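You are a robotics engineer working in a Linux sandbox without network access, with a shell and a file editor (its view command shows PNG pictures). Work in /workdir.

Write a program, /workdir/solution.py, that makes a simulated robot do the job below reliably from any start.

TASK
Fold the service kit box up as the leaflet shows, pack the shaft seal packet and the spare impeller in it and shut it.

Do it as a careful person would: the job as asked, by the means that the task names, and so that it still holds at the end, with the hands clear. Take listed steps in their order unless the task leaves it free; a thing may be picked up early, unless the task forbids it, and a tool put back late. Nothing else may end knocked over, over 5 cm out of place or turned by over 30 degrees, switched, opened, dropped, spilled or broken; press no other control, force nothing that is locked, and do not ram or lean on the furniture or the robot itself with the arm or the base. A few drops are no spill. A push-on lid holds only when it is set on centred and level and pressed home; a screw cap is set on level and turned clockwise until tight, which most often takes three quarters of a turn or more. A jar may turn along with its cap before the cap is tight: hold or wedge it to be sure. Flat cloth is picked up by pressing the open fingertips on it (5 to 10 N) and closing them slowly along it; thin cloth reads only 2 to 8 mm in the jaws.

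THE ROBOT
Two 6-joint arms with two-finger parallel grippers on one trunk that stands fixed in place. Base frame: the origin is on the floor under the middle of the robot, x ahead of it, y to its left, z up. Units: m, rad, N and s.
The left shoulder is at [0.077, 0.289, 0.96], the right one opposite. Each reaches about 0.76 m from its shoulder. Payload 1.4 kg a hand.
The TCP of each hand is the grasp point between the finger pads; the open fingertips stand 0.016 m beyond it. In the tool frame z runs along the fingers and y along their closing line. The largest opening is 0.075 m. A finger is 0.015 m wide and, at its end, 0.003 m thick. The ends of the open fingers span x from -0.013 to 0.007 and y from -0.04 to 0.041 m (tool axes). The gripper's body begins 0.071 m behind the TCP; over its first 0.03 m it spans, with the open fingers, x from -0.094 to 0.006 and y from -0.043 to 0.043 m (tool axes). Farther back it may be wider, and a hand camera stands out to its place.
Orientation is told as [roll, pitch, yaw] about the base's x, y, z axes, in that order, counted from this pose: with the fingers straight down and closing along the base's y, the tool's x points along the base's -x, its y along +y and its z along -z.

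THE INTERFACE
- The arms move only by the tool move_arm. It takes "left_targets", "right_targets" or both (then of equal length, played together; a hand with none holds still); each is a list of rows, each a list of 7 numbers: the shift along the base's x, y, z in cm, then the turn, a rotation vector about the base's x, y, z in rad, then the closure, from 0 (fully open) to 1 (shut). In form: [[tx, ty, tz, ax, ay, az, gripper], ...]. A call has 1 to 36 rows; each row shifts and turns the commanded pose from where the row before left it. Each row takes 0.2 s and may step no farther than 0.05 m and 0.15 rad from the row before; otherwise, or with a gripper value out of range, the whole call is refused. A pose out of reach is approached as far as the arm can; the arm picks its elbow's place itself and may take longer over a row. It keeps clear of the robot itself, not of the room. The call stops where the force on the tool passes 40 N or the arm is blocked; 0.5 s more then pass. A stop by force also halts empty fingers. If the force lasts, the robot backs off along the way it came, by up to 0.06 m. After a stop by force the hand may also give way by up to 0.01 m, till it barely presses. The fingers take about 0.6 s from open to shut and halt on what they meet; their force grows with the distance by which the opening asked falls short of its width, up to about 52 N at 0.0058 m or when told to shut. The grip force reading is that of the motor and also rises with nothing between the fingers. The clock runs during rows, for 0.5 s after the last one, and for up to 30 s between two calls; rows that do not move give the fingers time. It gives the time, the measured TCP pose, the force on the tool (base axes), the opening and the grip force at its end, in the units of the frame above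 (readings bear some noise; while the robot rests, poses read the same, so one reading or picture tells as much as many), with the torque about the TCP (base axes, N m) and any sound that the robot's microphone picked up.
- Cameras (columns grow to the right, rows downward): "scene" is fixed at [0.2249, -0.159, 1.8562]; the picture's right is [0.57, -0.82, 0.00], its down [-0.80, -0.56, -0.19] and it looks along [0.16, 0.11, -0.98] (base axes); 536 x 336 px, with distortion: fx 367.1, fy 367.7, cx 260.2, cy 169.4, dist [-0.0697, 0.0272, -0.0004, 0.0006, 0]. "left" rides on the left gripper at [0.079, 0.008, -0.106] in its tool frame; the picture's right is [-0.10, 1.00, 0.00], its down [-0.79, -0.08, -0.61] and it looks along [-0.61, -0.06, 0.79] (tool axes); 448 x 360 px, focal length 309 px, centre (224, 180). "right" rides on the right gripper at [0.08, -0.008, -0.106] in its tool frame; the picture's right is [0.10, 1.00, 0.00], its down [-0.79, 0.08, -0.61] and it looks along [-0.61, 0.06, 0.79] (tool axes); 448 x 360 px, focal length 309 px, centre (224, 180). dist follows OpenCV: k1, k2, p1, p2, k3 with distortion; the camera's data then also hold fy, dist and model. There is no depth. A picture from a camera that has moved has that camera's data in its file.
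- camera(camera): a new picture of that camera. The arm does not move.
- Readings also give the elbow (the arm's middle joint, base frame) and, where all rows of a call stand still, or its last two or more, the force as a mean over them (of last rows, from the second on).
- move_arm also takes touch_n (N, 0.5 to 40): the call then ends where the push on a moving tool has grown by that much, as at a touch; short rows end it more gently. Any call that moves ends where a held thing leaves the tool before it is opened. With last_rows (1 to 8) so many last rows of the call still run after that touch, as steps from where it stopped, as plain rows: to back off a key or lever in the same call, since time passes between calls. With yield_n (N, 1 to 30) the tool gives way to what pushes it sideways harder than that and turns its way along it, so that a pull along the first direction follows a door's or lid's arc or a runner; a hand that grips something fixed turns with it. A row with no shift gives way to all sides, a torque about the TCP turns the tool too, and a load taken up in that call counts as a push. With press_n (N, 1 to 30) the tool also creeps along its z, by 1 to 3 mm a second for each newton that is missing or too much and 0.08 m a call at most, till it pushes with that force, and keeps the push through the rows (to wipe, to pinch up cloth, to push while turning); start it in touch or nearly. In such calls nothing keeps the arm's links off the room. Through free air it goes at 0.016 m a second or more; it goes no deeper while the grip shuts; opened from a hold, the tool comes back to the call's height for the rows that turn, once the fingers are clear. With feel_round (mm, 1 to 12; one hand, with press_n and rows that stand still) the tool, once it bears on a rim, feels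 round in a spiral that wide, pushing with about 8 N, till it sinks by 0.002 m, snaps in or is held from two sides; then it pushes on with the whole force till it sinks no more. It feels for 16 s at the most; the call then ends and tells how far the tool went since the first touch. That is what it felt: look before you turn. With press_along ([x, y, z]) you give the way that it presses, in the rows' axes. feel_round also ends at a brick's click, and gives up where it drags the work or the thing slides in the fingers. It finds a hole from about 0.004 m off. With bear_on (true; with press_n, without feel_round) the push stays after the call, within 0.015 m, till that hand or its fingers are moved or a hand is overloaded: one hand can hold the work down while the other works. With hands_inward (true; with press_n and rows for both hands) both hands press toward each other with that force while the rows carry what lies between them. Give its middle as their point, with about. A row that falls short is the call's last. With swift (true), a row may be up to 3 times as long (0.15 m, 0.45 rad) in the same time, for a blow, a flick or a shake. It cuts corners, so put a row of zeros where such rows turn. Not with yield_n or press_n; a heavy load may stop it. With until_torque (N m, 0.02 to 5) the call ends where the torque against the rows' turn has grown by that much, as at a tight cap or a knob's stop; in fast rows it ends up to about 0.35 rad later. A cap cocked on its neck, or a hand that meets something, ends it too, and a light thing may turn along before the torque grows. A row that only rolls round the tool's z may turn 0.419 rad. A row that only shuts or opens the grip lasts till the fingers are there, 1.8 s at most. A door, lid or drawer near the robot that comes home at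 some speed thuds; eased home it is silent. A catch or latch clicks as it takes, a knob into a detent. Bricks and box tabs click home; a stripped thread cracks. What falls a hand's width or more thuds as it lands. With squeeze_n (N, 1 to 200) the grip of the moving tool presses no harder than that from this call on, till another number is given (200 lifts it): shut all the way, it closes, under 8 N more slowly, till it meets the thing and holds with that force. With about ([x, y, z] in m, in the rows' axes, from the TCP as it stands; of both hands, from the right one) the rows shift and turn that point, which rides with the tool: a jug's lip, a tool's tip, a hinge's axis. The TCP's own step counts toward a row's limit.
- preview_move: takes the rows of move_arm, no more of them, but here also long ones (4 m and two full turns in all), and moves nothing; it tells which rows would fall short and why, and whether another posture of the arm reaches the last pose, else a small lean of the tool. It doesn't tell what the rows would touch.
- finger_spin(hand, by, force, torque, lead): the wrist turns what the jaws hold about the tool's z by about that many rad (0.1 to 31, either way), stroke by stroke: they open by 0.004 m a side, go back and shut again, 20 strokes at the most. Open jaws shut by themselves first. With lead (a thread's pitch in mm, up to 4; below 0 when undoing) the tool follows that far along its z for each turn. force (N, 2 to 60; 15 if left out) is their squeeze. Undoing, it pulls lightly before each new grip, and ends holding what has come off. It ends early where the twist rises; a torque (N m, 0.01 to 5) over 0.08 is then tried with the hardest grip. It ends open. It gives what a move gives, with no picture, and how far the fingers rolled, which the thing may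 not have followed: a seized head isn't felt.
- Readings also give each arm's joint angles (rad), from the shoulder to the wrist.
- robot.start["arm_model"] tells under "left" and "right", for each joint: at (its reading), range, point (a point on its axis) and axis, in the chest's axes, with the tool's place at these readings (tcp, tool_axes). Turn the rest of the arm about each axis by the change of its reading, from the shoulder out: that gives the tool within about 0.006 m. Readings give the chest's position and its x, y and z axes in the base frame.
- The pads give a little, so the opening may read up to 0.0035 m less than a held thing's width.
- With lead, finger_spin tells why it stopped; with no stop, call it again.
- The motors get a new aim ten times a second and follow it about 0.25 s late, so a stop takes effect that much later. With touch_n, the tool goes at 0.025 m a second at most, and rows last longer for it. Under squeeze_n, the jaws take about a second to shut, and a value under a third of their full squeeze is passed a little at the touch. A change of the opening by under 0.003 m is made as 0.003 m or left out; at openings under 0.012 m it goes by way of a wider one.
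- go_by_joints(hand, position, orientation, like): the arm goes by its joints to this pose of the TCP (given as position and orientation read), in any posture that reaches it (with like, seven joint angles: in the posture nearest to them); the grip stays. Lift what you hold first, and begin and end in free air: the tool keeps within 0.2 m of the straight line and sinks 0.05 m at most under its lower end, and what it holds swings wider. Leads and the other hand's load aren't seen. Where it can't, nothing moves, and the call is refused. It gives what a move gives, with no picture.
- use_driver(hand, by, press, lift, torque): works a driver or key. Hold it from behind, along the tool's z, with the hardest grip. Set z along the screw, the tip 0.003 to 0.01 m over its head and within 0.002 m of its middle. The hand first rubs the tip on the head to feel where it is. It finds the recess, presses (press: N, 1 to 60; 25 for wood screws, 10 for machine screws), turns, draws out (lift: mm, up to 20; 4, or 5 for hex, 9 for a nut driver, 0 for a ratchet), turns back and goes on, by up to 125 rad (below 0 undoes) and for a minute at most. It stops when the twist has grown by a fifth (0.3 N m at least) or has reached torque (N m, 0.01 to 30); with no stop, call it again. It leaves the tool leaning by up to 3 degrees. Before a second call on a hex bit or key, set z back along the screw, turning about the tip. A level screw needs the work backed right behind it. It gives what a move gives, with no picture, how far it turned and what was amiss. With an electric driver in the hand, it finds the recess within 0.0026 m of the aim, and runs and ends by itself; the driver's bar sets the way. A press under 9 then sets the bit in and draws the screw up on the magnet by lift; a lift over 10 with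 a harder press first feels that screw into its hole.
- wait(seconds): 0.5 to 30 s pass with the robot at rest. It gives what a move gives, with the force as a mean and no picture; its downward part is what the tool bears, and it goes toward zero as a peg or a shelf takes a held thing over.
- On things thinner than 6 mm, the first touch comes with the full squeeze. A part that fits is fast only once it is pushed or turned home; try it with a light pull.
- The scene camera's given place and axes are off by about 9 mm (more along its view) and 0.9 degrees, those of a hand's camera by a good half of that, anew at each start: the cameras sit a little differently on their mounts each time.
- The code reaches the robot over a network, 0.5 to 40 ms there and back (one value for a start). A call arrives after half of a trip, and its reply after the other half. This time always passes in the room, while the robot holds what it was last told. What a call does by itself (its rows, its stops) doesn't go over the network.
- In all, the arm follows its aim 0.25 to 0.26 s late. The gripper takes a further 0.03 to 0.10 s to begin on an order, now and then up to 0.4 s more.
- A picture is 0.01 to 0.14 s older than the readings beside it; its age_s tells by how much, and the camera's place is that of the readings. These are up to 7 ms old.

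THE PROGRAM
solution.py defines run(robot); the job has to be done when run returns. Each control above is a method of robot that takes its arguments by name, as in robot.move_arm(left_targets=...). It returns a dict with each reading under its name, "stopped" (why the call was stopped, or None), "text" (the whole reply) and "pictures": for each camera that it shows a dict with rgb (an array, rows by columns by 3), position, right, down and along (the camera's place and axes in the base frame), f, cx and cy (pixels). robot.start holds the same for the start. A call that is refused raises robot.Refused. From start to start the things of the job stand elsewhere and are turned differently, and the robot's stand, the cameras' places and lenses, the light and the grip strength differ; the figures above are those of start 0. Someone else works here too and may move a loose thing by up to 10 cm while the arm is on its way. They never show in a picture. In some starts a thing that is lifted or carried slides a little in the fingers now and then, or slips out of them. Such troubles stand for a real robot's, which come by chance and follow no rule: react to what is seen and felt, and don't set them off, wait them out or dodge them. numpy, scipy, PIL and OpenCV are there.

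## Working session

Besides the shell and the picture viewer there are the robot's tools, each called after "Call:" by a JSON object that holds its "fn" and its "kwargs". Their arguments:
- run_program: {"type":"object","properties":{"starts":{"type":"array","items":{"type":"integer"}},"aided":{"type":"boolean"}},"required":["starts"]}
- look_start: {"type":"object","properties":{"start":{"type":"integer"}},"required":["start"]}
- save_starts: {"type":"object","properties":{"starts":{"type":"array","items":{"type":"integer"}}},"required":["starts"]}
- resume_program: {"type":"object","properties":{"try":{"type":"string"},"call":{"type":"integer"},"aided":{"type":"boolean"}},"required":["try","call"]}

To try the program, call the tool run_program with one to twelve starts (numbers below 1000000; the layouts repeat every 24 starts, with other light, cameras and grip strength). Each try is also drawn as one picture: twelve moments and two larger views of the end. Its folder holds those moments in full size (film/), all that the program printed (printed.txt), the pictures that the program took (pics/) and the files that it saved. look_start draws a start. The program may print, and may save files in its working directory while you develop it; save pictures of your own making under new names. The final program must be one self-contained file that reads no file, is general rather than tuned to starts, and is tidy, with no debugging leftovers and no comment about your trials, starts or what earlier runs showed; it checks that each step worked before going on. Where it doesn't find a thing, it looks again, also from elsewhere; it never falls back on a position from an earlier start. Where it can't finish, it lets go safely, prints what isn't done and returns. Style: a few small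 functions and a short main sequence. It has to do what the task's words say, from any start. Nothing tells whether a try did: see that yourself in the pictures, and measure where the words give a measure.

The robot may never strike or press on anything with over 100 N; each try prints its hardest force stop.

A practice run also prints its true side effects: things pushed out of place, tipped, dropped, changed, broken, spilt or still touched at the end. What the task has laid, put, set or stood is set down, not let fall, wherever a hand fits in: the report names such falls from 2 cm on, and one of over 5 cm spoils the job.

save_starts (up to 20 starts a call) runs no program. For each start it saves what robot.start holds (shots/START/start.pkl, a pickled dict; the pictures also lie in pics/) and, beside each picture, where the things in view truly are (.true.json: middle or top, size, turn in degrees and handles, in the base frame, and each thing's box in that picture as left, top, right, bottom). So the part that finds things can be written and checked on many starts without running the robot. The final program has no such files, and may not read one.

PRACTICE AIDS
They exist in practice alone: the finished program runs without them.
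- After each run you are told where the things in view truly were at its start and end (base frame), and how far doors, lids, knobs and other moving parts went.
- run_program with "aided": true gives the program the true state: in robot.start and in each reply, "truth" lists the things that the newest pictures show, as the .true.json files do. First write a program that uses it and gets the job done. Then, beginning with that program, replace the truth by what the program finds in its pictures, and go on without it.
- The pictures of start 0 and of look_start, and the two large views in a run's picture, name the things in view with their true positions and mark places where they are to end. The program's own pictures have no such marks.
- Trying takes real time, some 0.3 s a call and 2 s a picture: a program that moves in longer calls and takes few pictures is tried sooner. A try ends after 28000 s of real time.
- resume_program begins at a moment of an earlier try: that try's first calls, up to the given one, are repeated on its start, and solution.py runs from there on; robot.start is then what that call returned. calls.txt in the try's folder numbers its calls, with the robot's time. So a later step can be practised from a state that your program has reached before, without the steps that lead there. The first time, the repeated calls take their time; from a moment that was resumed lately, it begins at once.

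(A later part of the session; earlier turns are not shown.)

```bash
cd /workdir; sed -n 1,330p dev/p3.py
```

```text
from p2 import *
from collections import namedtuple
from itertools import product
from scipy.spatial.distance import cdist
HOLD = 18
SHUT = 1.0

# ---------------------------------------------------------------- choosing postures

READY = {"left": vec(300, 330, 930), "right": vec(300, -330, 930)}


def rate(rig, name, tips, axes, force, opening=OPEN):
    """How well an arm follows each path (1 is comfortable, below 0 impossible), and where its balls pass.

    The robot's own guards watch the commanded posture, which a press leads far beyond the true one: both count.
    """
    shoulder = rig.arms[name].shoulder
    joints, margin = rig.joints_for(name, tips, axes)
    tcp, R, joint_axes, points = chain(shoulder, joints)
    lever = np.cross(joint_axes, (tcp + R @ TIP)[..., None, :] - points)
    lag = np.sum(lever * (force @ rig.axes.T)[..., None, :], -1) / STIFFNESS
    margin = np.min([margin, 0.03 + np.minimum(joints + lag - JOINT_LOW, JOINT_HIGH - joints - lag).min(-1),
                     5 * (0.25 - np.abs(lag).max(-1))], 0)
    joints = np.concatenate([joints, joints + lag], -2)
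    balls = balls_of(shoulder, joints, np.tile(np.broadcast_to(opening, len(force)), 2)[:, None, None])
    camera = balls[..., :margin.shape[-1], 6, 2].min(-1) - TABLE - 45
    worst = np.min([margin.min(-1) / 0.15, rig.room(balls).min(-1) / 20, camera / 20], 0)
    return np.minimum(worst, 1) - 0.1 * np.abs(joints[..., 5]).max(-1), balls


def clearance(points, tips, axes, opening):
    """Distance from a hand in each pose to the nearest of the points."""
    local = np.einsum("...ki,...ij->...kj", points - tips[..., None, :], axes)
    x, y, back = local[..., 0], np.abs(local[..., 1]) - opening / 2, -local[..., 2]
    fingers = np.max([-back, x - 7, (-x - 6 - 1.1 * back) / 1.5, -x - 96, (y - 3 - 0.5 * back) / 1.1, y - 58], 0)
    return np.minimum(fingers, np.linalg.norm(local + TIP - BALLS[6], axis=-1) - 35).min(-1)


def postures(leans, step):
    """Tool axes with the fingers leaning in all directions and the camera on all sides, and their lean."""
    choices = list(product(leans, range(0, 360, step), range(0, 360, step)))
    return np.array([leaning(toward, lean) @ upright(side) for lean, toward, side in choices]), np.array(choices)[:, 0]


def level_postures(leans, step):
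    """Tool axes with both fingertips at one height, and their lean."""
    choices = list(product(leans, range(0, 360, step)))
    return np.array([leaning(side, lean) @ upright(side) for lean, side in choices]), np.abs(choices)[:, 0]


PUSH_AXES, PUSH_LEAN = postures((8, 18, 28, 38), 30)


def panel_frame(rig, name, **angles):
    """Rotation and shift of a panel in the box frame, with some creases set to other angles."""
    values = [angles.get(n, rig.belief.angle(n)) for n in NAMES]
    rotations, shifts = fold_up(np.zeros(3), 0, values)[:2]
    return (rotations, shifts) if name is None else (rotations[NAMES.index(name)], shifts[NAMES.index(name)])


def raised_card(rig, *states, skip=None):
    """Outline points of the card that stand above the table, now and in the states to come."""
    points, kept = [], np.array(NAMES)[EDGE_PANEL] != skip
    for angles in ({},) + states:
        rotations, shifts = panel_frame(rig, None, **angles)
        points.append((np.einsum("nij,nj->ni", rotations[EDGE_PANEL], EDGE_POINT) + shifts[EDGE_PANEL])[kept][::3])
    points = np.concatenate(points)
    return np.r_[points[points[:, 2] > 12], [-1000 * Z]]


# ways for one hand to keep the box still: fingertip places, tool axes, costs, the downward force, and the jaws' opening
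Holds = namedtuple("Holds", "tips axes cost press opening")


def pins(rig, places, *states, opening=OPEN):
    """The fingertips press the card down: apart, they keep it from turning too; shut, they need less room."""
    axes, lean = level_postures(range(-36, 37, 12), 15) if opening == OPEN else postures((10, 22, 34), 30)
    tips, axes, lean = np.repeat(places, len(axes), 0), np.tile(axes, (len(places), 1, 1)), np.tile(lean, len(places))
    room = clearance(raised_card(rig, *states), tips, axes, opening)
    return Holds(tips + 6 * np.abs(axes[:, 2, :1]) * Z, axes, lean / 150 + np.maximum(1.5 - room / 6, 0), HOLD, opening)


def grips(rig, panels=("side+", "side-"), press=0, *states):
    """The jaws take a raised side wall or wing from above."""
    tips, axes, cost = [], [], []
    for panel in panels:
        card, flap = raised_card(rig, *states, skip=panel), FLAPS[panel]
        for slide, side, lean in product(np.linspace(-1.2, 1.2, 6) * flap.slides[-1], (90, 270), range(-30, 41, 10)):
            tips.append(flap.crease + slide * Y + (flap.length - 27) * Z)
            axes.append(leaning(side, -lean) @ upright(side))
            cost.append(abs(lean) / 150 + max(2 - clearance(card, tips[-1], axes[-1], 50) / 5, 0))
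    return Holds(np.array(tips), np.array(axes), np.array(cost), press, 0)


def best_of(scores, places, count):
    """The highest scores in each neighbourhood of places."""
    group = np.unique(np.round(places / 20), axis=0, return_inverse=True)[1].ravel()
    order = np.argsort(-scores)
    return np.concatenate([order[group[order] == g][:count] for g in range(group.max() + 1)])


def gaps(postures, path):
    """For each posture of one arm, the least distance from it to the other arm along a path."""
    distance = cdist(postures.reshape(-1, 3), path.reshape(-1, 3)).reshape(len(postures), len(RADII), -1, len(RADII))
    return (distance.min(2) - RADII - RADII[:, None]).min((1, 2))


def share_out(rig, tips, axes, force, opening, cost, holds):
    """Pick the working hand and one of its paths, and the other hand's hold."""
    best = (-np.inf,)
    for name in HANDS:
        work, a = rate(rig, name, tips, axes, force, opening)
        hold, b = rate(rig, other(name), holds.tips[:, None] + [0 * Z, 70 * Z], np.stack([holds.axes] * 2, 1),
                       np.array([-holds.press * Z, 0 * Z]), vec(holds.opening, OPEN))
        work, hold = work - cost, hold - holds.cost
        shortlist = best_of(hold, holds.tips, 30)
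        for i in sorted(best_of(work, tips[:, 1], 20), key=lambda i: -work[i]):
            twist = np.abs(np.cross(tips[i] - holds.tips[shortlist, None], force)[..., 2]).max(-1) * (holds.opening > 0)
            total = work[i] + hold[shortlist] - np.maximum(twist - 75 - 3 * holds.opening, 0) / 200
            j, total = shortlist[total > best[0]], total[total > best[0]]
            if len(j):
                gap = np.minimum(*(gaps(b[j, 2 * k], half) for k, half in enumerate(np.split(a[i], 2))))
                total += np.minimum(gap / 10 - 2.3, 0)
                k = total.argmax()
                best = max(best, (total[k], name, i, j[k], (work[i], hold[j[k]], gap[k])))
    return best


# ---------------------------------------------------------------- holding and moving the box

def withdraw(rig, *names):
    """Let go, lift the hands off and take them to their own sides."""
    for name in names:
        arm = rig.arms[name]
        if arm.width == 0:
            arm.width = 40
            rig.stay(name, 4)
            rig.play()
        rig.to(name, force=np.zeros(3))
        arm.point = TIP
        p = rig.at(name, commanded=True)[0]
        rig.to(name, p + max(0, 90 - p[2]) * Z, speed=100)
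        rig.travel(name, (READY[name] - rig.origin) @ rig.axes, rig.axes.T @ leaning(0, 15) @ upright(180), width=OPEN)
        rig.play()
        if name in rig.adrift:
            rig.resync(name)


def approach(rig, name, tip, axes):
    rig.arms[name].point = TIP
    rig.travel(name, tip, axes, width=OPEN)
    rig.stay(name)
    rig.play()
    return rig.look(name)


def take_hold(rig, name, holds, j):
    place = holds.tips[j]
    seen = approach(rig, name, place + 80 * Z, holds.axes[j])
    if holds.opening == 0:
        rig.to(name, place + 45 * Z, width=50, speed=100)
        rig.to(name, place)
        rig.play()
        if not nip(rig, name, 25):
            raise Stuck("a wall was missed")
    else:
        rig.jaws(name, holds.opening)
        rig.to(name, place + 14 * Z, speed=100)
        rig.to(name, place, speed=25)
    rig.to(name, force=-holds.press * Z)
    rig.play()
    rig.debug(f"hold {seen:.2f}", name)


def slide_box(rig, centre, yaw, holds):
    """Take hold of the box and slide it over the table to another place."""
    shift, twist = (vec(*centre, rig.origin[2]) - rig.origin) @ rig.axes, yaw - rig.belief.x[3]
    stages = [(0, 70), (0, 0), (0.5, 0), (1, 0), (1, 70)]
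    tips = np.stack([holds.tips @ turn(Z, u * twist).T + u * shift + up * Z for u, up in stages], 1)
    axes = np.stack([turn(Z, u * twist) @ holds.axes for u, _ in stages], 1)
    force = np.array([-holds.press * Z * (up == 0) for _, up in stages])
    scores = {name: rate(rig, name, tips, axes, force)[0] - holds.cost for name in HANDS}
    name = max(HANDS, key=lambda n: scores[n].max())
    j = scores[name].argmax()
    print("slide", name, scores[name][j], holds.tips[j])
    take_hold(rig, name, holds, j)
    p0, R0 = rig.at(name)
    count = int(max(np.linalg.norm(tips[j, 3] - tips[j, 1]) / 10, abs(twist) / 3)) + 1
    drag = 0.33 * holds.press * unit(tips[j, 3] - tips[j, 1] + 1e-6)
    for u in np.arange(1, count + 1) / count:
        T = turn(Z, u * twist)
        rig.to(name, T @ holds.tips[j] + u * shift + 2 * Z * (holds.press == 0), T @ holds.axes[j], force=drag - holds.press * Z)
    rig.to(name, force=-holds.press * Z)
    rig.play()
    rig.debug("slid", name)
    p1, R1 = rig.at(name)
    turned = logm(R1 @ R0.T)[2] / DEG
    rig.belief.x[:2] += (rig.axes @ (p1 - turn(Z, turned) @ p0))[:2]
    rig.belief.x[3] += turned
    rig.belief.loosen(8, 4)
    rig.use_box_frame()
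    rig.arms[name].width = max(rig.arms[name].width, 40)
    rig.stay(name, 4)
    rig.play()
    rig.to(name, force=np.zeros(3))
    rig.to(name, rig.at(name, commanded=True)[0] + 90 * Z, speed=100)
    rig.stay(name)
    rig.play()
    print("look", round(rig.look(name), 2))
    withdraw(rig, name)


DRAG_PLACES = np.array([[x, y, CARD] for x in (-60, 0, 60) for y in (-160, -105, -50, 0, 50, 105, 160, 240)]
                       + [[x, y, CARD] for x in (-112, 112) for y in (-50, 0, 50)])


def drag_blank(rig, centre, yaw, press=9):
    """Slide and turn the flat blank under the fingertips of both hands."""
    shift, twist = (vec(*centre, rig.origin[2]) - rig.origin) @ rig.axes, yaw - rig.belief.x[3]

    def moved(places, u):
        return places @ turn(Z, u * twist).T + u * shift

    stages = [(0, 70), (0, 0), (0.5, 0), (1, 0), (1, 70)]
    axes, lean = postures((5, 15, 25), 45)
    tips = np.stack([moved(DRAG_PLACES, u) + up * Z for u, up in stages], 1)
    force = np.array([-press * Z * (up == 0) for _, up in stages])
    scores, balls, picks = [], [], []
    for name in HANDS:
        score, passed = rate(rig, name, np.repeat(tips[:, None], len(axes), 1),
                             np.broadcast_to(axes[:, None], (len(tips), len(axes), 5, 3, 3)), force, 0)
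        picks.append((score - lean / 100).argmax(1))
        scores.append((score - lean / 100).max(1))
        balls.append(passed[np.arange(len(tips)), picks[-1]])
    gap = (np.linalg.norm(balls[0][:, None, :, :, None] - balls[1][:, :, None], axis=-1) - RADII - RADII[:, None]).min((2, 3, 4))
    total = (scores[0][:, None] + scores[1] + np.minimum(gap / 12 - 3, 0)
             + np.minimum(cdist(DRAG_PLACES, DRAG_PLACES) / 300, 1))
    pair = np.unravel_index(total.argmax(), total.shape)
    print("drag", total[pair], DRAG_PLACES[list(pair)].ravel(), gap[pair])
    places = dict(zip(HANDS, DRAG_PLACES[list(pair)]))
    for name, i, pick in zip(HANDS, pair, picks):
        approach(rig, name, places[name] + 70 * Z, axes[pick[i]])
    for name, place in places.items():
        rig.to(name, place + 14 * Z, width=1)
        rig.to(name, place, speed=25)
        rig.to(name, force=-press * Z)
    rig.play()
    before = np.array([rig.at(name)[0] for name in HANDS])
    count = int(max(np.linalg.norm(moved(p, 1) - p) for p in before) / 10) + 1
    for u in np.arange(1, count + 1) / count:
        for name, place in zip(HANDS, before):
            drag = 0.35 * press * unit(moved(place, u + 0.01) - moved(place, u) + 1e-9)
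            rig.to(name, moved(place, u), force=drag - press * Z, speed=200)
    for name in HANDS:
        rig.stay(name, 2)
    rig.play()
    after = np.array([rig.at(name)[0] for name in HANDS])
    rig.debug(f"dragged {(after - moved(before, 1)).ravel()}")
    for name in HANDS:
        rig.to(name, force=-press * Z)
        rig.to(name, force=np.zeros(3))
        rig.to(name, rig.at(name, commanded=True)[0] + 70 * Z, speed=100)
        rig.to(name, width=OPEN)
        rig.stay(name, 4)
    rig.play()
    turned = np.angle(complex(*(after[0] - after[1])[:2]) / complex(*(before[0] - before[1])[:2]), deg=True)
    rig.belief.place_box(rig.origin + rig.axes @ (after - before @ turn(Z, turned).T).mean(0), rig.belief.x[3] + turned)
    print("looks", [round(rig.look(name), 2) for name in HANDS])
    withdraw(rig, *HANDS)


# ---------------------------------------------------------------- folding

# where a point of the hand is to be, the tool axes, the jaws' opening, that point, the way it pushes, and its force
Station = namedtuple("Station", "place axes opening point normal force")


def team_up(rig, choices, route, cost, holds):
    """Hold the box with one hand and bring the other over the start of the best route. Returns hand and choice."""
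    def above(station):
        return station._replace(place=station.place * [1, 1, 0] + max(80, station.place[2] + 40) * Z, opening=OPEN, force=0 * Z)

    routes = [[above(r[0]), *r, above(r[-2])] for r in (route(*choice) for choice in choices)]
    tips = np.array([[s.place + s.axes @ (TIP - s.point) for s in r] for r in routes])
    axes = np.array([[s.axes for s in r] for r in routes])
    score, name, i, j, parts = share_out(rig, tips, axes, np.array([s.force for s in routes[0]]),
                                         np.array([s.opening for s in routes[0]]), np.array(cost), holds)
    print(name, np.array(parts), choices[i], "hold", holds.tips[j], holds.axes[j, :, 2] * 10, holds.axes[j, :, 0] * 10)
    take_hold(rig, other(name), holds, j)
    rig.belief.loosen(2, 1.5)
    print("look", round(approach(rig, name, tips[i, 0], axes[i, 0]), 2))
    return name, choices[i]


def sweep(rig, routes, rows_held=15):
    """Lead each hand through its stations.

    A soft arm only keeps to its path if it is led by the card's resistance, so that push is corrected on the way.
    """
    more = {name: np.zeros(3) for name in routes}
    for k, stations in enumerate(zip(*(route + route[-1:] * 2 for route in routes.values()))):
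        for name, s in zip(routes, stations):
            rig.arms[name].point = s.point
            rig.to(name, s.place, s.axes, s.force + more[name], s.opening, speed=40)
            rig.stay(name)
        rig.play()
        for name, s in zip(routes, stations):
            error = (s.place - rig.at(name)[0]) * (k > 0)
            more[name] += error / vec(11, 11, 8) if s.normal is None else error @ s.normal * s.normal / 10
            more[name] *= min(1, 3 / max(np.linalg.norm(more[name]), 1e-6))
            rig.debug(f"swept {s.place} {more[name]}", name)
    rig.stay(name, rows_held)
    rig.play()
    rig.debug("held", name)


def slack_start(stations):
    return [stations[0]._replace(force=0 * Z)] + stations[1:]


def back_off(rig, name, stations):
    for s in stations[::-1]:
        rig.arms[name].point = s.point
        rig.to(name, s.place, s.axes, 0 * Z, s.opening)


def set_after(held):
    """The angle to which a crease springs back."""
    return 0.635 * held - 6
```

```bash
cd /workdir; sed -n 330,600p dev/p3.py
```

```text
    return 0.635 * held - 6


def jaws_across(out, side, lean, tilt):
    """Tool axes with the jaws closing across a crease; the fingers lean along it and tilt toward the free edge."""
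    along = np.cross(out, Z)
    return turn(along, tilt) @ turn(out, lean) @ upright(np.arctan2(along[1], along[0]) / DEG + side)


def finger(out, axes, opening):
    """The fingertip that lies farther along `out`, in the tool frame."""
    return TIP + np.sign(out @ axes[:, 1]) * opening / 2 * Y


# a point on its crease, the direction to its free edge, its length, the force that bends it there, places along it
Flap = namedtuple("Flap", "crease out length bend slides")
FLAPS = {"flap": Flap(FLAP * Y, Y, 44.7, 4.2, (-35, 0, 35)),
         "front": Flap(-END * Y, -Y, 109.2, 2.3, (-12, 0, 12)), "top": Flap(-129.6 * Y, -Y, 56.2, 4, (-12, 0, 12))}
for _m, _tag in ((1, "+"), (-1, "-")):
    FLAPS["side" + _tag] = Flap(_m * SIDE * X, _m * X, 53.5, 3.7, (-40, -20, 0, 20, 40))
    FLAPS["wing" + _tag] = Flap(_m * WING * X + 215 * Y, _m * X, 45.5, 3.7, (-18, 0, 18))
EDGE_PUSH = 8.3


def hook_choices(flap):
    """Places along the crease, sides for the camera, leans and tilts, with their costs."""
    choices = list(product(flap.slides, (0, 180), range(-24, 25, 6), (-8, -18, -28)))
    return choices, [(lean / 35) ** 2 + abs(slide) / 300 + tilt / 100 for slide, _, lean, tilt in choices]


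def hook_route(flap, angles, slide, side, lean, tilt):
    """The outer finger at the flat flap's edge, and then behind the flap at each of the angles."""
    crease, out, length, bend, _ = flap
    crease = crease + slide * np.abs(np.cross(out, Z)) + 6 * abs(np.sin(lean * DEG)) * Z
    axes = jaws_across(out, side, lean, -7)
    stations = [Station(crease + length * out, axes, OPEN, finger(out, axes, OPEN), -out, -3 * Z - EDGE_PUSH * out)]
    for angle in angles:
        now, opening = np.interp(angle, (70, 125), (-7, tilt)), np.interp(angle, (60, 100), (OPEN, 26))
        T, axes = turn(np.cross(out, Z), angle), jaws_across(out, side, lean, now)
        overlap = np.interp(angle, (55, 85, 100, 135), (8, 13, 13, 9))
        place = T @ (length * out - CARD / 2 * Z - overlap * turn(np.cross(out, Z), max(90 - angle + now, 0)) @ out)
        place[2] = max(4, place[2] + CARD / 2)
        stations.append(Station(crease + place, axes, opening, finger(out, axes, opening), T @ Z if angle < 50 else None,
                                bend * T @ (Z - np.interp(angle, (35, 70), (1, 0)) * out)))
    return stations


def lift_edge(rig, name, flap, edge, axes):
    """Press a finger's pad against a flat flap's edge and carry the edge up by friction. Tells whether it came."""
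    holder, out = other(name), flap.out
    held, press = rig.arms[holder].force @ rig.axes, min(EDGE_PUSH, 3 * flap.bend)
    rig.to(name, edge + 9 * out + 16 * Z, axes, speed=100)
    rig.stay(name)
    rig.to(name, edge + 9 * out, speed=25)
    rig.to(name, force=-4 * Z)
    rig.to(name, edge, force=-4 * Z - 6 * out, speed=15)
    rig.to(holder, force=held + 2 * out)
    rig.stay(name, 2)
    rig.play()
    rig.debug("at edge", name)
    crease = rig.at(name)[0] * [1, 1, 0] + edge[2] * Z - flap.length * out
    rig.to(name, force=-2 * Z - press * out)
    rig.to(holder, force=held + (press - 4.5) * out)
    for angle in np.r_[0:21:1.5, 21:40:3]:
        T = turn(np.cross(out, Z), angle)
        rig.to(name, crease + flap.length * T @ out, force=T @ (flap.bend * min(0.08 + angle / 16.5, 1) * Z - press * out))
    rig.stay(name, 15)
    rig.play()
    rig.debug("lifted", name)
    came = np.linalg.norm(rig.at(name)[0] - rig.at(name, commanded=True)[0]) < 4.6 * press
    rig.to(name, force=np.zeros(3))
    rig.to(holder, force=held)
    rig.to(name, crease + (flap.length + 12) * out + 38 * Z)
    return came


def lift_flap(rig, name, flap, choice):
    """Raise a flat flap's edge far enough for a finger to get behind it."""
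    edge, = hook_route(flap, (), *choice)
    rig.arms[name].point = edge.point
    if not any(lift_edge(rig, name, flap, edge.place, jaws_across(flap.out, *choice[1:3], tilt))
               for tilt in (-7, -4, -10, -6, -3, -12)):
        raise Stuck("a flap could not be lifted")
    rig.to(name, edge.place + 12 * flap.out + 5 * Z, edge.axes)
    rig.play(); rig.debug("released", name)


def bear_down(rig, name, station, depth):
    """Press ever harder till the finger has sunk by the given depth, and hold it there."""
    way = unit(station.force / np.linalg.norm(station.force) - Z)
    rig.to(name, force=8 * way)
    rig.stay(name, 3)
    rig.play()
    start, force, sunk = rig.at(name)[0], 8, 0
    for _ in range(25):
        force = np.clip(force + np.clip((depth - sunk) / 4, -1, 1.5), 8, 20)
        rig.to(name, start + sunk * unit(station.force), force=force * way)
        rig.stay(name)
        rig.play()
        sunk = (rig.at(name)[0] - start) @ unit(station.force)
        rig.debug(f"bear {force:.1f} {sunk:.1f}", name)
        if sunk > depth - 1:
            break
    rig.to(name, force=(force - 3) * way)
    rig.stay(name, 15)
    rig.play()
    rig.debug("held", name)


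def fold_flap(rig, panel, holds, over):
    """Lift a flap's edge, hook the finger behind it, carry it past upright and hold it till the crease has set."""
    flap = FLAPS[panel]
    choices, cost = hook_choices(flap)
    name, choice = team_up(rig, choices, lambda *c: hook_route(flap, (60, min(100, over), over), *c), cost, holds)
    lift_flap(rig, name, flap, choice)
    if panel.startswith(("side", "wing")):
        stations = hook_route(flap, np.linspace(15, 138, 13), *choice)[1:]
        sweep(rig, {name: slack_start(stations)}, 0)
        bear_down(rig, name, stations[-1], 10.5 if panel.startswith("side") else 6.5)
    else:
        flap = flap._replace(length=min(flap.length, 97))
        stations = hook_route(flap, np.arange(over, 10, -11)[::-1], *choice)[1:]
        sweep(rig, {name: slack_start(stations)})
    back_off(rig, name, stations[5:])
    withdraw(rig, name, other(name))
    rig.belief.loosen(3, 1)
    rig.belief.expect(panel, set_after(over), 6)


BASE_PLACES = np.array([[x, y, CARD] for x in range(-40, 41, 20) for y in range(-60, 61, 20)])
LID_PLACES = np.array([[x, y, CARD] for x in range(-60, 61, 20) for y in (120, 140, 160, 185, 210, 235)])
WING_HOLDS = np.array([[x, y, CARD] for x in (-10, 10, 30) for y in (197, 215, 233)])


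def nip(rig, name, squeeze=20):
    """Shut the jaws and tell whether they hold a single sheet of card."""
    rig.jaws(name, 0)
    rig.play(squeeze_n=squeeze)
    rig.debug("nipped", name)
    return 1 < rig.arms[name].opening < 4.5


def fold_ear(rig, m, n, holds):
    """Take an ear by its upper edge, swing it in past square and hold it till its crease has set."""
    wall, panel = "side" + "+-"[m < 0], ("front" if n < 0 else "back") + " ear" + "+-"[m < 0]

    def route(side, lean, early, over, count=5):
        stations = []
        for k, angle in enumerate(np.linspace(rig.belief.angle(panel) + early, over, count)):
            R, t = panel_frame(rig, panel, **{panel: angle, wall: min(rig.belief.angle(wall), 88)})
            toward = np.angle(complex(*(n * R[:2, 1])), deg=True)
            stations.append(Station(R @ vec(m * 126, n * (EAR + 37), CARD / 2) + t,
                                    leaning(toward, lean) @ upright(toward + side), 0 if k else 60, TIP, None, 0 * Z))
        return stations

    choices = list(product((0, 180), range(-24, 25, 6), (8, 22), (148,) if n < 0 else (148, 134, 120)))
    cost = [(lean / 40) ** 2 + early / 200 + (148 - over) / 100 for _, lean, early, over in choices]
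    name, choice = team_up(rig, choices, route, cost, holds)
    first, *stations = route(*choice, 18)
    rig.to(name, first.place + 25 * Z, first.axes, width=66)
    rig.to(name, first.place)
    rig.play()
    if not nip(rig, name):
        raise Stuck("the " + panel + " was missed")
    for s in stations:
        rig.to(name, s.place, s.axes, 0.7 * Z)
    rig.stay(name, 40)
    rig.play()
    rig.debug("held", name)
    back_off(rig, name, stations[11:])
    rig.play()
    rig.debug("back", name)
    withdraw(rig, name, other(name))
    rig.belief.loosen(3, 1)
    rig.belief.expect(panel, set_after(choice[-1]), 8)


FRONT_HOLDS = np.array([[x, y, CARD] for x in (-25, 0, 25) for y in (15, 30, 45, 55)])
RAISE_HOLDS = np.array([[x, y, CARD] for x in (-25, 0, 25) for y in (10, 25, 40)])
# the angles of the front wall, its top and its inner wall; how far along that the finger pushes; how hard ahead and down
ROLL = [(15, 10, 0, 52, 0, 0), (28, 10, 0, 44, 0, 0), (40, 10, 0, 38, 0.5, 0), (52, 10, 0, 32, 1.5, 0), (64, 12, 0, 28, 2, 0),
        (76, 15, 0, 26, 2.5, 0), (88, 20, 2, 26, 3, 0.5), (90, 32, 5, 26, 4, 2), (90, 46, 7, 26, 4, 4), (90, 60, 8, 26, 4, 6),
        (90, 74, 9, 26, 3, 7), (90, 88, 10, 26, 2, 8), (90, 90, 14, 28, 2, 8), (90, 90, 22, 30, 2, 8),
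        (90, 90, 32, 32, 1, 7), (90, 90, 42, 35, 0, 7), (90, 90, 50, 39, 0, 6), (90, 90, 57, 43, 0, 5), (90, 90, 62, 46, 0, 4)]


def click_tabs(rig, name):
    """Pinch the rolled wall flat, wring the eased jaws down it till its tabs click, and press its top level."""
    arm = rig.arms[name]
    rig.heard.clear()
    for squeeze in (15, 35, 45, 55):
        if arm.opening > 10:
            rig.jaws(name, 0)
            rig.stay(name, 5)
            rig.play(may_slip=True, squeeze_n=squeeze)
            rig.debug("pinched", name)
    if arm.opening > 10:
        raise Stuck("the inner wall does not go down")
    arm.point, arm.aim, flat = TIP, arm.joints, arm.opening
    wall, axes = rig.at(name)[0] * [1, 1, 0], rig.at(name)[1]

    def pinch(width):
        rig.to(name, force=0 * Z)
        rig.jaws(name, 13)
        rig.to(name, wall + 16 * Z, axes, force=2 * Z)
        rig.play(may_slip=True, squeeze_n=200)
        rig.jaws(name, width)
        rig.stay(name, 4)
        rig.play(may_slip=True)
        rig.debug("eased", name)

    for ease in (0.8, 1.1, 0.6, 0.8, 1.4, 0.4):
        if "click" not in rig.heard:
            pinch(flat + ease)
            rig.to(name, force=-15 * Z)
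            for twist in (7, -7, 7, 0):
                rig.to(name, R=turn(Y, twist) @ axes)
            rig.play(may_slip=True)
            rig.debug("slid", name)
            pinch(flat - 1)
    rig.to(name, force=0 * Z)
    rig.jaws(name, 26)
    rig.play(may_slip=True, squeeze_n=30)
    rig.to(name, wall + 72 * Z)
    rig.jaws(name, 2)
    rig.to(name, wall + 57 * Z + Y, speed=25)
    rig.to(name, force=-16 * Z)
    rig.stay(name, 15)
    rig.play()
    rig.debug("topped", name)
    if "click" not in rig.heard:
        raise Stuck("the tabs did not click")


def roll_front(rig, holds):
    """Push the front wall upright, roll its inner wall over the ears and squeeze the two together till the tabs click."""
    def route(slide, side, lean, tilt, steps=[ROLL[k] for k in (0, 6, 11, -1)]):
        stations = []
        for front, top, inner, radius, ahead, down in steps:
            R, t = panel_frame(rig, "inner", front=front, top=top, inner=inner)
            place, normal = R @ vec(slide, -136.5 - radius, 0) + t, R[:, 2]
            axes = jaws_across(-Y, side, lean, -np.interp(top + inner, (90, 140), (tilt, 0)))
            opening = np.interp(top + inner, (100, 125), (58, place[1] + END + 6))
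            back = np.array([[0, 0, 0], [0, 3, 0], [0, 7.5, -13]]) * [1, np.sign(axes[1, 1]), 1] @ axes.T
            stations.append(Station(place - (back @ normal).max() * normal, axes, opening, finger(Y, axes, opening),
                                    None, vec(0, ahead, -down)))
        return stations

    choices = list(product((-15, 0, 15), (0, 180), range(-24, 25, 6), (-10, 0, 10, 20)))
    name, choice = team_up(rig, choices, route, [(lean / 35) ** 2 + abs(slide) / 300 - tilt / 50
                                                 for slide, _, lean, tilt in choices], holds)
    rig.jaws(name, 58)
    sweep(rig, {name: route(*choice, ROLL)}, 2)
    click_tabs(rig, name)
    withdraw(rig, name, other(name))
    rig.belief.loosen(3, 1)
    for panel in ("front", "top", "inner", "front ear+", "front ear-", "side+", "side-"):
        rig.belief.expect(panel, 90, 2)
```

```bash
cd /workdir; cat dev/p4.py dev/p5.py
```

```text
from p3 import *

# ---------------------------------------------------------------- the packet and the impeller

LEANS = np.arange(-10, 46, 5)
PACKED = {"packet": vec(31, 3, CARD), "impeller": vec(-41, 3, CARD)}


def see_item(rig, item, camera, within):
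    """Look for an item on the table round its last known place, and tell whether it was seen."""
    overview = rig.overview(camera)
    allowed = ~grown(~rig.table, 2) & ~grown(rig.box_cells(overview.eye) | rig.leaflet, 2)
    place, yaw, agrees = overview.find_item(item, rig.items[item][0], allowed, within)
    print("see", item, camera, place[:2], yaw, round(agrees, 2))
    if agrees > 0.6:
        rig.items[item] = place, yaw
    return agrees > 0.6


def find_item(rig, item):
    """Look from above, and then with each hand from several places."""
    withdraw(rig, *HANDS)
    if see_item(rig, item, "scene", 1000):
        return
    for name, x, y in (("right", 400, -250), ("right", 520, -200), ("right", 470, -50), ("left", 480, 150)):
        rig.travel(name, rig.local(vec(x, y, 920)), rig.axes.T @ upright(180), width=OPEN)
        rig.stay(name)
        rig.play()
        seen = see_item(rig, item, name, 1000)
        withdraw(rig, name)
        if seen:
            return
    raise Stuck(f"the {item} is not to be seen")


def item_place(rig, item):
    return rig.local(rig.items[item][0]) * [1, 1, 0]


def free_room(rig, item, keep_clear):
    """For each grid cell, the distance to the table's edge or to whatever else is there."""
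    others = [hull for n, pose in rig.items.items() if n != item for hull in item_hulls(n, *pose)]
    return distance_to(~rig.table | rig.leaflet | rig.box_cells() | silhouette(others) | keep_clear)


def grasp_paths(rig, item, name, places, sides):
    """For each place, camera side and lean: the fingertips' place, the tool axes, and a score for going down there."""
    axes = np.array([[leaning(side, -lean) @ upright(side) for lean in LEANS] for side in sides])
    tips = places[:, None, None] + 7 * axes[..., 2] / -axes[..., 2:, 2] + (7 + 6 * np.abs(axes[..., 2:, 0])) * Z
    axes = np.broadcast_to(axes, tips.shape + (3,))
    score = rate(rig, name, tips[..., None, :] + [0 * Z, 70 * Z], np.stack([axes] * 2, -3), np.zeros((2, 3)))[0]
    others = [rig.local(item_hulls(n, *pose)[0]) for n, pose in rig.items.items() if n != item]
    points = np.concatenate([raised_card(rig)] + [hull[hull[:, 2] > 8] for hull in others])
    room = np.array([clearance(points, t, a, 66) for t, a in zip(tips, axes)])
    return tips, axes, score - np.abs(LEANS - 10) / 150 - np.maximum(1.5 - room / 4, 0)


def plan_carry(rig, item, goals, goal_sides, goal_cost):
    """The best hand, and its poses for picking up and for setting down, which share one lean."""
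    yaw = rig.items[item][1] - rig.belief.x[3]
    sides = (yaw, yaw + 180) if item == "packet" else range(0, 360, 15)
    best = (-np.inf,)
    for name in HANDS:
        *pick, first = grasp_paths(rig, item, name, item_place(rig, item)[None], sides)
        *put, second = grasp_paths(rig, item, name, goals, goal_sides)
        second = second - np.reshape(goal_cost, (-1, 1, 1))
        for k in range(len(LEANS)):
            i, j = (np.unravel_index(s[..., k].argmax(), s.shape[:2]) + (k,) for s in (first, second))
            score = min(first[i], second[j]) + 0.1 * (first[i] + second[j])
            if score > best[0]:
                best = score, name, [a[i] for a in pick], [a[j] for a in put], goals[j[0]]
    return best


def pick_up(rig, item, name, tip, axes):
    """Close the jaws on the item with the fingertips down on the table, and lift it a little."""
    rig.to(name, tip + 28 * Z, axes)
    rig.to(name, tip, force=-1.5 * Z, speed=40)
    rig.stay(name)
    rig.play()
    rig.debug("down", name)
    if rig.at(name)[0][2] > tip[2] + 9:
        raise Stuck(f"a finger came down on the {item}")
    rig.to(name, force=0 * Z)
    rig.jaws(name, 0)
    rig.play(squeeze_n=20)
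    rig.debug("gripped", name)
    if abs(rig.arms[name].opening - SIZES[item][1]) > 9:
        raise Stuck(f"the {item} is not in the jaws")
    rig.to(name, tip + 25 * Z)


def set_down(rig, item, name, tip, axes):
    """Lower the item till it bears, and let go."""
    rig.to(name, tip + 14 * Z, axes)
    rig.to(name, tip, force=-2.5 * Z, speed=25)
    rig.stay(name, 2)
    rig.play()
    rig.debug("set", name)
    if abs(rig.arms[name].opening - SIZES[item][1]) > 9:
        raise Stuck(f"the {item} has slipped out")
    rig.to(name, force=0 * Z)
    rig.jaws(name, 66)
    rig.to(name, tip + 80 * Z)
    rig.play()


def carry(rig, item, goals, goal_sides, goal_cost=0):
    """Take an item to the best of the goals, low over the table. Tells whether any could be reached."""
    for _ in range(5):
        score, name, (tip, axes), put, goal = plan_carry(rig, item, goals, goal_sides, goal_cost)
        print("carry", item, name, round(score, 2), tip, axes[:, 2] * 10, put[0], put[1][:, 0] * 10)
        if score < 0.25:
            return False
        rig.arms[name].point = TIP
        if np.linalg.norm(rig.at(name)[0] - tip - 65 * Z) < 14 and np.linalg.norm(logm(rig.at(name)[1] @ axes.T)) < 0.4:
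            break
        withdraw(rig, other(name))
        rig.travel(name, tip + 65 * Z, axes, width=OPEN)
        rig.stay(name)
        rig.play()
        if not see_item(rig, item, name, 130):
            find_item(rig, item)
    else:
        raise Stuck(f"the {item} could not be closed in on")
    pick_up(rig, item, name, tip, axes)
    share = np.linspace(0, 1, 30)[:, None]
    over_card = cdist((tip + share * (put[0] - tip))[:, :2], raised_card(rig)[:-1, :2]).min(1, initial=999) < 70
    if over_card.any():
        rig.to(name, tip + share[max(over_card.argmax() - 1, 0)] * (put[0] - tip) + 25 * Z, speed=100)
        rig.to(name, rig.at(name, commanded=True)[0] + 48 * Z)
    rig.travel(name, put[0] + (73 if over_card.any() else 25) * Z, put[1])
    rig.stay(name)
    rig.play()
    rig.debug("carried", name)
    set_down(rig, item, name, *put)
    turned = logm(put[1] @ axes.T)[2] / DEG
    rig.items[item] = rig.origin + rig.axes @ goal, rig.items[item][1] + turned
    rig.debug("left", name)
    withdraw(rig, name)
    return True


def draw_in(rig, item):
    """Press a fingertip on an item that is too far off to be gripped, and draw it nearer."""
    room, best = free_room(rig, item, False), (-np.inf,)
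    for name, roll, lean, toward, far in product(HANDS, (90, -90), (50, 56, 62, 68), range(-60, 61, 15), (50, 90, 130, 170)):
        place, shoulder = rig.items[item][0], rig.arms[name].shoulder
        radial = np.angle(complex(*(place - shoulder)[:2]), deg=True)
        path = place - np.linspace(0.3, 1, 6)[:, None] * far * heading(radial + toward)
        axes = rig.axes.T @ leaning(radial, lean) @ upright(radial + roll)
        tips = rig.local(np.array([place, path[-1]])) + SIZES[item] * Z + axes @ (TIP - finger(-Z, axes, OPEN))
        score = (rate(rig, name, tips, np.array([axes] * 2), np.array([-5 * Z] * 2))[0] - lean / 200
                 - max(np.linalg.norm((path[-1] - shoulder)[:2]) - 530, 0) / 80 - max(50 - lookup(room, path).min(), 0) / 5)
        if score > best[0]:
            best = score, name, axes, rig.local(path[-1]) - rig.local(place)
    score, name, axes, shift = best
    print("draw", item, name, round(score, 2), shift)
    rig.arms[name].point = finger(-Z, axes, OPEN)
    rig.travel(name, item_place(rig, item) + 75 * Z + 0.2 * shift, axes, width=OPEN)
    rig.stay(name)
    rig.play()
    before = item_place(rig, item)
    if see_item(rig, item, name, 130) and np.linalg.norm(item_place(rig, item) - before) < 35:
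        top = item_place(rig, item) + SIZES[item] * Z
        rig.to(name, top + 25 * Z)
        rig.to(name, top, speed=30)
        rig.to(name, force=-5 * Z)
        rig.to(name, force=2 * unit(shift) - 5 * Z)
        rig.to(name, top + shift, speed=40)
        rig.to(name, force=-5 * Z)
        rig.play()
        rig.debug("drawn", name)
    withdraw(rig, name)
    find_item(rig, item)


def park(rig, item, keep_clear=False):
    """Put an item on a free spot that the right hand reaches with ease."""
    for _ in range(4):
        room = free_room(rig, item, keep_clear)[::5, ::5]
        spots = GRID[::5, ::5]
        cost = (np.maximum(np.linalg.norm((spots - rig.arms["right"].shoulder)[..., :2], axis=2) - 480, 0) / 200
                + np.linalg.norm(spots - rig.items[item][0], axis=2) / 1500 + np.maximum(62 - room, 0) / 25)
        best = np.argsort(cost, None)[:6]
        if carry(rig, item, rig.local(spots.reshape(-1, 3)[best]) * [1, 1, 0], range(0, 360, 30), cost.flat[best] / 2):
            return
        draw_in(rig, item)
    raise Stuck(f"the {item} could not be moved")


def pack(rig, item):
    for _ in range(3):
        if carry(rig, item, PACKED[item][None], (0, 180)):
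            return
        park(rig, item)
    raise Stuck(f"the {item} could not be packed")
from p4 import *

# ---------------------------------------------------------------- the lid

LID_TORQUE, FLAP_TORQUE = 230.0, 190.0


def lift_lid(rig):
    """Take the lid by its raised flap and lift it, with the back wall, far enough for a finger to get behind it."""
    def route(slide, side, lean, backs=(0, 0, 30, 58)):
        stations = []
        for k, back in enumerate(backs):
            flap = rig.belief.angle("flap") + np.interp(back, (0, 58), (12, -8))
            R, t = panel_frame(rig, "flap", back=back, flap=flap)
            stations.append(Station(R @ vec(slide, FLAP + 22, CARD / 2) + t, jaws_across(Y, side, lean, back + flap - 90),
                                    0 if k else 50, TIP, None, min(back / 12, 1.3) * turn(X, back) @ Z))
        return stations

    choices = list(product((-35, 0, 35), (0, 180), range(-24, 25, 6)))
    name, choice = team_up(rig, choices, route, [(lean / 35) ** 2 + abs(slide) / 300 for slide, _, lean in choices],
                           grips(rig, ("side+", "side-"), 8, {"back": 60}, {"back": 80}, {"back": 95}))
    first, *stations = route(*choice, np.r_[0, 4:59:6])
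    rig.to(name, first.place - 30 * first.axes[:, 2], first.axes, width=first.opening)
    rig.to(name, first.place)
    rig.play()
    if not nip(rig, name):
        raise Stuck("the lid's flap was missed")
    for s in stations:
        rig.to(name, s.place, s.axes, s.force)
    rig.stay(name, 25)
    rig.play()
    rig.debug("held", name)
    back_off(rig, name, stations[5:])
    rig.jaws(name, 50)
    rig.to(name, stations[5].place + 50 * Z + 20 * Y)
    rig.play()
    rig.debug("lifted", name)
    rig.belief.expect("back", 20, 8)
    return name


def on_lid(rig, back, lid, radius, slide, axes, sliding=0.0):
    """The shut fingers on the lid's outer face, some way from its crease, with the force that it takes to fold it."""
    R, t = panel_frame(rig, "lid", back=back, lid=lid)
    place = R @ vec(slide, LID + radius, 0) + t
    if back < 90:
        place = R @ vec(slide, FLAP, 0) + t - (FLAP - LID - radius) * Z
    torque = LID_TORQUE * max(min(lid / 14, 1), np.clip((back - 50) / 40, 0, 1) * radius / (radius + 53))
    return Station(place, axes, SHUT, TIP + 4 * np.sign(-axes[1, 1]) * Y, None, torque / radius * (R @ (Z - sliding * Y)))


def on_wall(side, slide, axes, force=0.0):
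    """The shut fingers against the front wall (-1) or the back wall (1)."""
    return Station(vec(slide, side * (END + CARD / 2), 43), axes, SHUT, TIP - 4 * side * np.sign(axes[1, 1]) * Y,
                   -side * Y, -side * force * Y)


def on_flap(rig, lid, flap, slide, axes):
    """One finger on the flap's outer face, with the force that bends both it and the lid; the other is over the lid."""
    R, t = panel_frame(rig, "flap", back=90, lid=lid, flap=flap)
    across = FLAP_TORQUE * np.clip((flap - rig.belief.angle("flap")) / 42, 0, 1) / 28
    along = (160 * (lid > 52) - across * (28 + 143 * np.cos(flap * DEG))) / (143 * np.sin(flap * DEG))
    return Station(R @ vec(slide, FLAP + 29, 0) + t, axes, 50, finger(-Y, axes, 51), None, R @ vec(0, along, across))


def push_back_up(rig, name):
    """While the other hand still holds the box, push the back wall upright and hold it till its crease has set."""
    def route(slide, side, lean, tilt, backs=(30, 60, 90)):
        stations = [on_lid(rig, back, 0, 125, slide, jaws_across(Y, side, lean, tilt)) for back in backs]
        return [s._replace(force=1.3 * turn(X, back - 20) @ Z) for s, back in zip(stations, backs)]

    choice = best_route(rig, name, list(product((-35, 0, 35), (0, 180), range(-24, 25, 6), (-20, -27))), route)
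    stations = route(*choice, np.r_[rig.belief.angle("back") - 2:90:7, 90])
    stations.append(stations[-1]._replace(place=stations[-1].place - 12 * Y))
    rig.arms[name].point = stations[0].point
    rig.travel(name, stations[0].place + 90 * Z + 40 * Y, stations[0].axes, SHUT)
    rig.to(name, stations[0].place + 30 * Y)
    sweep(rig, {name: slack_start(stations)}, 30)
    back_off(rig, name, stations[3:])
    rig.to(name, stations[3].place + 70 * Z)
    withdraw(rig, name, other(name))
    rig.belief.loosen(3, 1)
    rig.belief.expect("back", set_after(90), 6)


def best_route(rig, name, choices, route):
    routes = [route(*choice) for choice in choices]
    score = rate(rig, name, np.array([[s.place for s in r] for r in routes]), np.array([[s.axes for s in r] for r in routes]),
                 np.array([s.force for s in routes[0]]), SHUT)[0] - [(c[2] / 35) ** 2 + abs(c[0]) / 300 for c in choices]
    print(name, round(score.max(), 2), choices[score.argmax()])
    return choices[score.argmax()]


# the angles of the back wall and the lid, and how far from the lid's crease the finger pushes
LOWER = [(42, 0, 125), (54, 0, 125), (64, 0, 125), (74, 0, 125), (83, 0, 125), (90, 0, 125), (90, 5, 112), (90, 12, 98),
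         (90, 20, 85), (90, 28, 73), (90, 36, 63), (90, 43, 55), (90, 48, 50), (90, 52, 46)]
# the angles of the lid and its flap
TUCK = [(40, 54), (50, 56), (56, 62), (57, 70), (58, 78), (59, 86), (60, 94), (61, 101), (62, 106), (64, 108), (67, 107),
        (70, 105), (73, 102)]


def shut_lid(rig):
    """One hand brings the lid down from behind and then backs the box, while the other tucks the flap in."""
    def rear_route(slide, side, lean, steps=[LOWER[k] for k in (0, 5, 9, -1)]):
        axes = jaws_across(Y, side, lean, -27)
        return [on_lid(rig, *step, slide, axes, 0.45) for step in steps] + [on_wall(1, slide, axes, 7)]

    def front_route(slide, side, lean, steps=[TUCK[k] for k in (0, 8, -1)]):
        axes = jaws_across(-Y, side, lean, -30)
        return [on_wall(-1, slide, axes)] + [on_flap(rig, *step, slide, axes) for step in steps]

    rear, front = sorted(HANDS, key=lambda name: -rig.local(rig.arms[name].shoulder)[1])
    choices = list(product((-20, 0, 20), (0, 180), range(-24, 25, 6)))
    pushing, tucking = best_route(rig, rear, choices, rear_route), best_route(rig, front, choices, front_route)
    stop, start = front_route(*tucking)[0], rear_route(*pushing)[0]
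    print("look", approach(rig, front, stop.place + 70 * Z - 30 * Y, stop.axes))
    print("look", approach(rig, rear, start.place + 90 * Z + 45 * Y, start.axes))
    (stop, *tuck), (*lower, backing) = front_route(*tucking, TUCK), rear_route(*pushing, LOWER)
    for name, s, behind in ((front, stop, -18 * Y), (rear, lower[0], 35 * Y)):
        rig.jaws(name, SHUT)
        rig.arms[name].point = s.point
        rig.to(name, s.place + behind)
    rig.play()
    sweep(rig, {rear: lower[:12], front: [stop._replace(force=-0.6 * (s.force @ Y) * Y) for s in lower[:12]]}, 0)
    rig.to(front, stop.place - 35 * Y, force=0 * Z)
    rig.to(front, vec(tucking[0], -115, 165))
    rig.play()
    sweep(rig, {rear: lower[11:] + lower[-1:] * 2, front: tuck[:1] * 3 + tuck[1:3]}, 0)
    round_corner = [backing._replace(place=backing.place + offset, normal=None, force=0 * Z)
                    for offset in (vec(0, -25, 45), vec(0, 30, 40), vec(0, 30, 0), vec(0, 10, 0))]
    sweep(rig, {rear: round_corner + [backing._replace(force=-(s.force[1] + 0.5) * Y) for s in tuck[2:]],
                front: tuck[2:3] * 4 + tuck[2:]}, 0)
    rig.debug("tucked", front)
    rig.arms[front].point = finger(Y, stop.axes, 53)
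    rig.to(front, force=0 * Z)
    rig.to(front, vec(tucking[0], -47, 90))
    rig.to(rear, force=-4 * Y)
    rig.play()
    rig.debug("shifted", front)
    rig.to(front, vec(tucking[0], -47, 56), force=-5 * Z, speed=25)
    rig.to(front, force=-11 * Z)
    rig.stay(front, 40)
    rig.play()
    rig.debug("pressed", front)
    rig.to(rear, backing.place + 20 * Y, force=0 * Z)
    withdraw(rig, rear, front)
    for panel in ("back", "lid", "flap", "wing+", "wing-"):
        rig.belief.expect(panel, 90, 3)
```

```bash
cd /workdir; cat dev/devkit.py dev/dry.py dev/log.sh dev/scan.py; ls dev/ck; ls runs | tail -5
```

```text
import sys,os,pickle,glob,time,numpy as np,cv2
np.set_printoptions(precision=1,suppress=True,linewidth=220)
SHORT={'left side':'side-','right side':'side+','left front ear':'front ear-','right front ear':'front ear+','left back ear':'back ear-','right back ear':'back ear+',
 'front wall':'front','wall top':'top','inner wall':'inner','back wall':'back','lid':'lid','lid flap':'flap','left lid wing':'wing-','right lid wing':'wing+'}
AB={'side-':'s-','side+':'s+','front ear-':'fe-','front ear+':'fe+','back ear-':'be-','back ear+':'be+','front':'fr','top':'tp','inner':'in','back':'bk','lid':'ld','flap':'fl','wing-':'w-','wing+':'w+'}
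class Spy:
    "wraps the robot: counts calls, keeps the truth"
    def __init__(s,robot):
        s.r=robot; s.start=robot.start; s.Refused=robot.Refused; s.T={}; s.n=0; s.pics=[]; s.take(robot.start)
    def take(s,r):
        if 'clock' in r: s.clock=r['clock']
        if 'left_position' in r: s.last=r
        t=r.get('truth',[]); t=t if isinstance(t,list) else t['things']
        for x in t: n=x['name'].replace('service kit box ',''); s.T[SHORT.get(n,n)]=x
    def __getattr__(s,k):
        f=getattr(s.r,k)
        def g(**kw):
            r=f(**kw); s.n+=1; s.take(r)
            if k!='preview_move':
                odd=[l for l in r['text'].split('\n') if l and not l.startswith(('stops so far','left_','right_','clock','chest','left joints','right joints'))]
                if odd and k!='camera': print('   !',s.n,str(odd)[:300])
            if k=='camera': s.pics.append(dict(n=s.n,cam=kw['camera'],pic=r['pictures'][kw['camera']],r={a:b for a,b in s.last.items() if a.startswith(('left_','right_'))},T=dict(s.T)))
            return r
        return g
    def ang(s,n): return s.T[n]['now']
    def box(s): b=s.T['service kit box']; return np.array(b['centre'])*1000,b['yaw']
def show(rig,tag,hands='',est=False):
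    s=rig.robot; o=[f'{s.n} {tag}']
    for h,a in rig.arms.items():
        if h[0] in hands: o.append(f"{h[0]}:"+'%.0f,%.0f,%.0f'%tuple(rig.at(h)[0])+' P%.0f,%.0f,%.0f'%tuple(rig.push(h))+f" w{a.opening:.1f} g{s.last[h+'_grasp_force']:.0f}")
    if 'service kit box' in s.T:
        c,y=s.box(); b=np.r_[c,y,s.T['service kit box']['tilt']]; old=s.__dict__.setdefault('old',{})
        if est or np.abs(b-old.get('b',0)).max()>2.5: o.append(f"box{c.round().astype(int)} {y:.0f} t{b[4]:.0f}"); old['b']=b
        for n,t in s.T.items():
            if 'now' in t and (abs(t['now']-old.get(n,0))>1 or est and abs(t['now'])>1.5): o.append(f"{AB[n]}={t['now']:.0f}"); old[n]=t['now']
    if est: o.append(f"| est{rig.belief.x[:4]} "+' '.join(f"{AB[n]}={rig.belief.angle(n):.0f}" for n in AB if abs(rig.belief.angle(n))>0.9))
    print(*o)
def key(r): return f"{r['clock']:.1f}_"+'_'.join(f'{v:.3f}' for v in list(r['left_position'])+list(r['right_position']))
def staged(robot,Rig,stages):
    "runs the stages; after each one a checkpoint is saved, which a resumed run picks up"
    sys.stdout=open('log.txt','w',buffering=1)
    spy=Spy(robot); first=0; rig=None
    if robot.start['clock']>0:
        best=None
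        for f in glob.glob('/workdir/dev/ck/*.key'):
            v=np.loadtxt(f); d=abs(v[0]-spy.clock)*0.003+np.abs(v[1:]-np.r_[spy.last['left_position'],spy.last['right_position']]).sum()
            if best is None or d<best[0]: best=(d,f)
        print('resume',best); rig,name,spy.T,spy.n=pickle.load(open(best[1][:-4]+'.pkl','rb')); rig.robot=spy; spy.take(robot.start); rig.note(robot.start)
        for h,a in rig.arms.items(): a.cal=rig.belief.x[rig.belief.CAL[h]]
        first=[f.__name__ for f in stages].index(name)+1
    else: rig=Rig(spy)
    try:
        for f in stages[first:]:
            f(rig); spy.take(spy.wait(seconds=0.5)); show(rig,'== '+f.__name__,est=True)
            rig.robot=None; p=f"/workdir/dev/ck/{os.path.basename(os.getcwd())}_{f.__name__}"
            pickle.dump((rig,f.__name__,spy.T,spy.n),open(p+'.pkl','wb')); rig.robot=spy
            np.savetxt(p+'.key',np.r_[spy.clock,spy.last['left_position'],spy.last['right_position']])
    except Exception:
        import traceback; print(traceback.format_exc()[-1500:]); show(rig,'failed','lr',True)
    pickle.dump(spy.pics,open('pics.pkl','wb'))
"dry run: python3 dev/dry.py CHECKPOINT stage... ; arms follow their aims exactly"
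import sys; sys.path.insert(0,'/workdir/dev'); sys.path.insert(0,'/workdir')
import solution as S, pickle, collections, time
from solution import *
class Fake:
    n=0; clock=0; T={}; last=collections.defaultdict(lambda:9.0)
    def ang(s,n): return 0
    def box(s): return np.zeros(3),0
def play(g,**o):
    for h,r in g.rows.items():
        r=np.array(r)
        if len(r):
            a,b=np.linalg.norm(r[:,:3],axis=1).max(),np.linalg.norm(r[:,3:6],axis=1).max()
            if a>5 or b>0.15: print('  ROW TOO LONG',h,a,b)
        arm=g.arms[h]; arm.joints=arm.aim; arm.opening=arm.width if arm.width>0 else 52 if sys._getframe(1).f_globals['__name__']=='p4' else 2.3
    def bl(arm):
        return balls_of(arm.shoulder,arm.sent,arm.opening)
    gap=(cdist(*map(bl,g.arms.values()))-RADII-RADII[:,None]).min()
    if gap<15: print('  GAP',round(gap))
    g.rows={h:[] for h in HANDS}; g.heard.append('click')
Rig.play=play; Rig.picture=lambda g,c:None; Rig.look=lambda g,h:1; Rig.debug=lambda *a:None; S.trueang=S.truebox=S.fine=lambda *g:None; S.show=lambda *a,**k:None
g=pickle.load(open('/workdir/dev/ck/'+sys.argv[1]+'.pkl','rb'))[0]; g.robot=Fake()
for h,a in g.arms.items(): a.cal=g.belief.x[g.belief.CAL[h]]
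import p4
if g.table is None:
    g.table=GRID[...,0]+GRID[...,1]>200; g.leaflet=GRID[...,0]+GRID[...,1]>950; g.items={'packet':(vec(767,-179,740),-83),'impeller':(vec(632,-221,740),0)}
p4.see_item=lambda *a:True; S.trueitem=lambda *a:(np.zeros(3),0,0)
for n in sys.argv[2:]:
    t=time.time(); getattr(S,n)(g); print('==',n,round(time.time()-t,1))
#!/bin/bash
/workdir/dev/last.sh ${2:-4} ${3:-0.9} ${4:-8} ${1:-250} | sed 's/swept \[[^]]*\] \[[^]]*\]/sw/; s/ w[0-9.]* g[0-2] / /; s/ w[0-9.]* g[0-2]$//; s/| est.*//' | cut -c1-150
"python3 dev/scan.py OP angles x,y,yaw ... : plan scores"
import sys,os; sys.path.insert(0,'/workdir/dev'); sys.path.insert(0,'/workdir')
import solution as S, p3, pickle
from solution import *
class Done(Exception): pass
real=share_out
def team(*a):
    r=real(*a); raise Done('%5.2f %s %s'%(r[0],r[1][0],np.array(r[4][:3]).round(1)))
p3.share_out=team
g=pickle.load(open('/workdir/dev/ck/'+os.environ.get('CK','030_start21_calib')+'.pkl','rb'))[0]
for kv in sys.argv[2].split(','):
    if '=' in kv: k,v=kv.split('='); g.belief.expect(k.replace('_',' '),float(v),1)
for p in sys.argv[3:]:
    x,y,yaw=map(float,p.split(',')); g.belief.x[:2]=x,y; g.belief.x[3]=yaw; g.use_box_frame(); o=[]
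    for op in sys.argv[1].split(','):
        try: getattr(S,op)(g)
        except Done as e: o.append(str(e))
    print(p,*o,sep=' | ',flush=True)
030_start21_calib.key
030_start21_calib.pkl
055_start21_move1.key
055_start21_move1.pkl
061_start21_move2.key
061_start21_move2.pkl
075_start21_side1.key
075_start21_side1.pkl
075_start21_side2.key
075_start21_side2.pkl
076_start21_move3.key
076_start21_move3.pkl
078_start21_ear1.key
078_start21_ear1.pkl
078_start21_ear2.key
078_start21_ear2.pkl
078_start21_front.key
078_start21_front.pkl
093_start21_ear3.key
093_start21_ear3.pkl
093_start21_ear4.key
093_start21_ear4.pkl
093_start21_roll.key
093_start21_roll.pkl
095_start21_flap.key
095_start21_flap.pkl
095_start21_maps.key
095_start21_maps.pkl
095_start21_pack1.key
095_start21_pack1.pkl
095_start21_pack2.key
095_start21_pack2.pkl
104_start21_back.key
104_start21_back.pkl
104_start21_move4.key
104_start21_move4.pkl
104_start21_wing1.key
104_start21_wing1.pkl
104_start21_wing2.key
104_start21_wing2.pkl
105_start21_move5.key
105_start21_move5.pkl
104_start21
105_start21
106_start21
107_start21
108_start21
```

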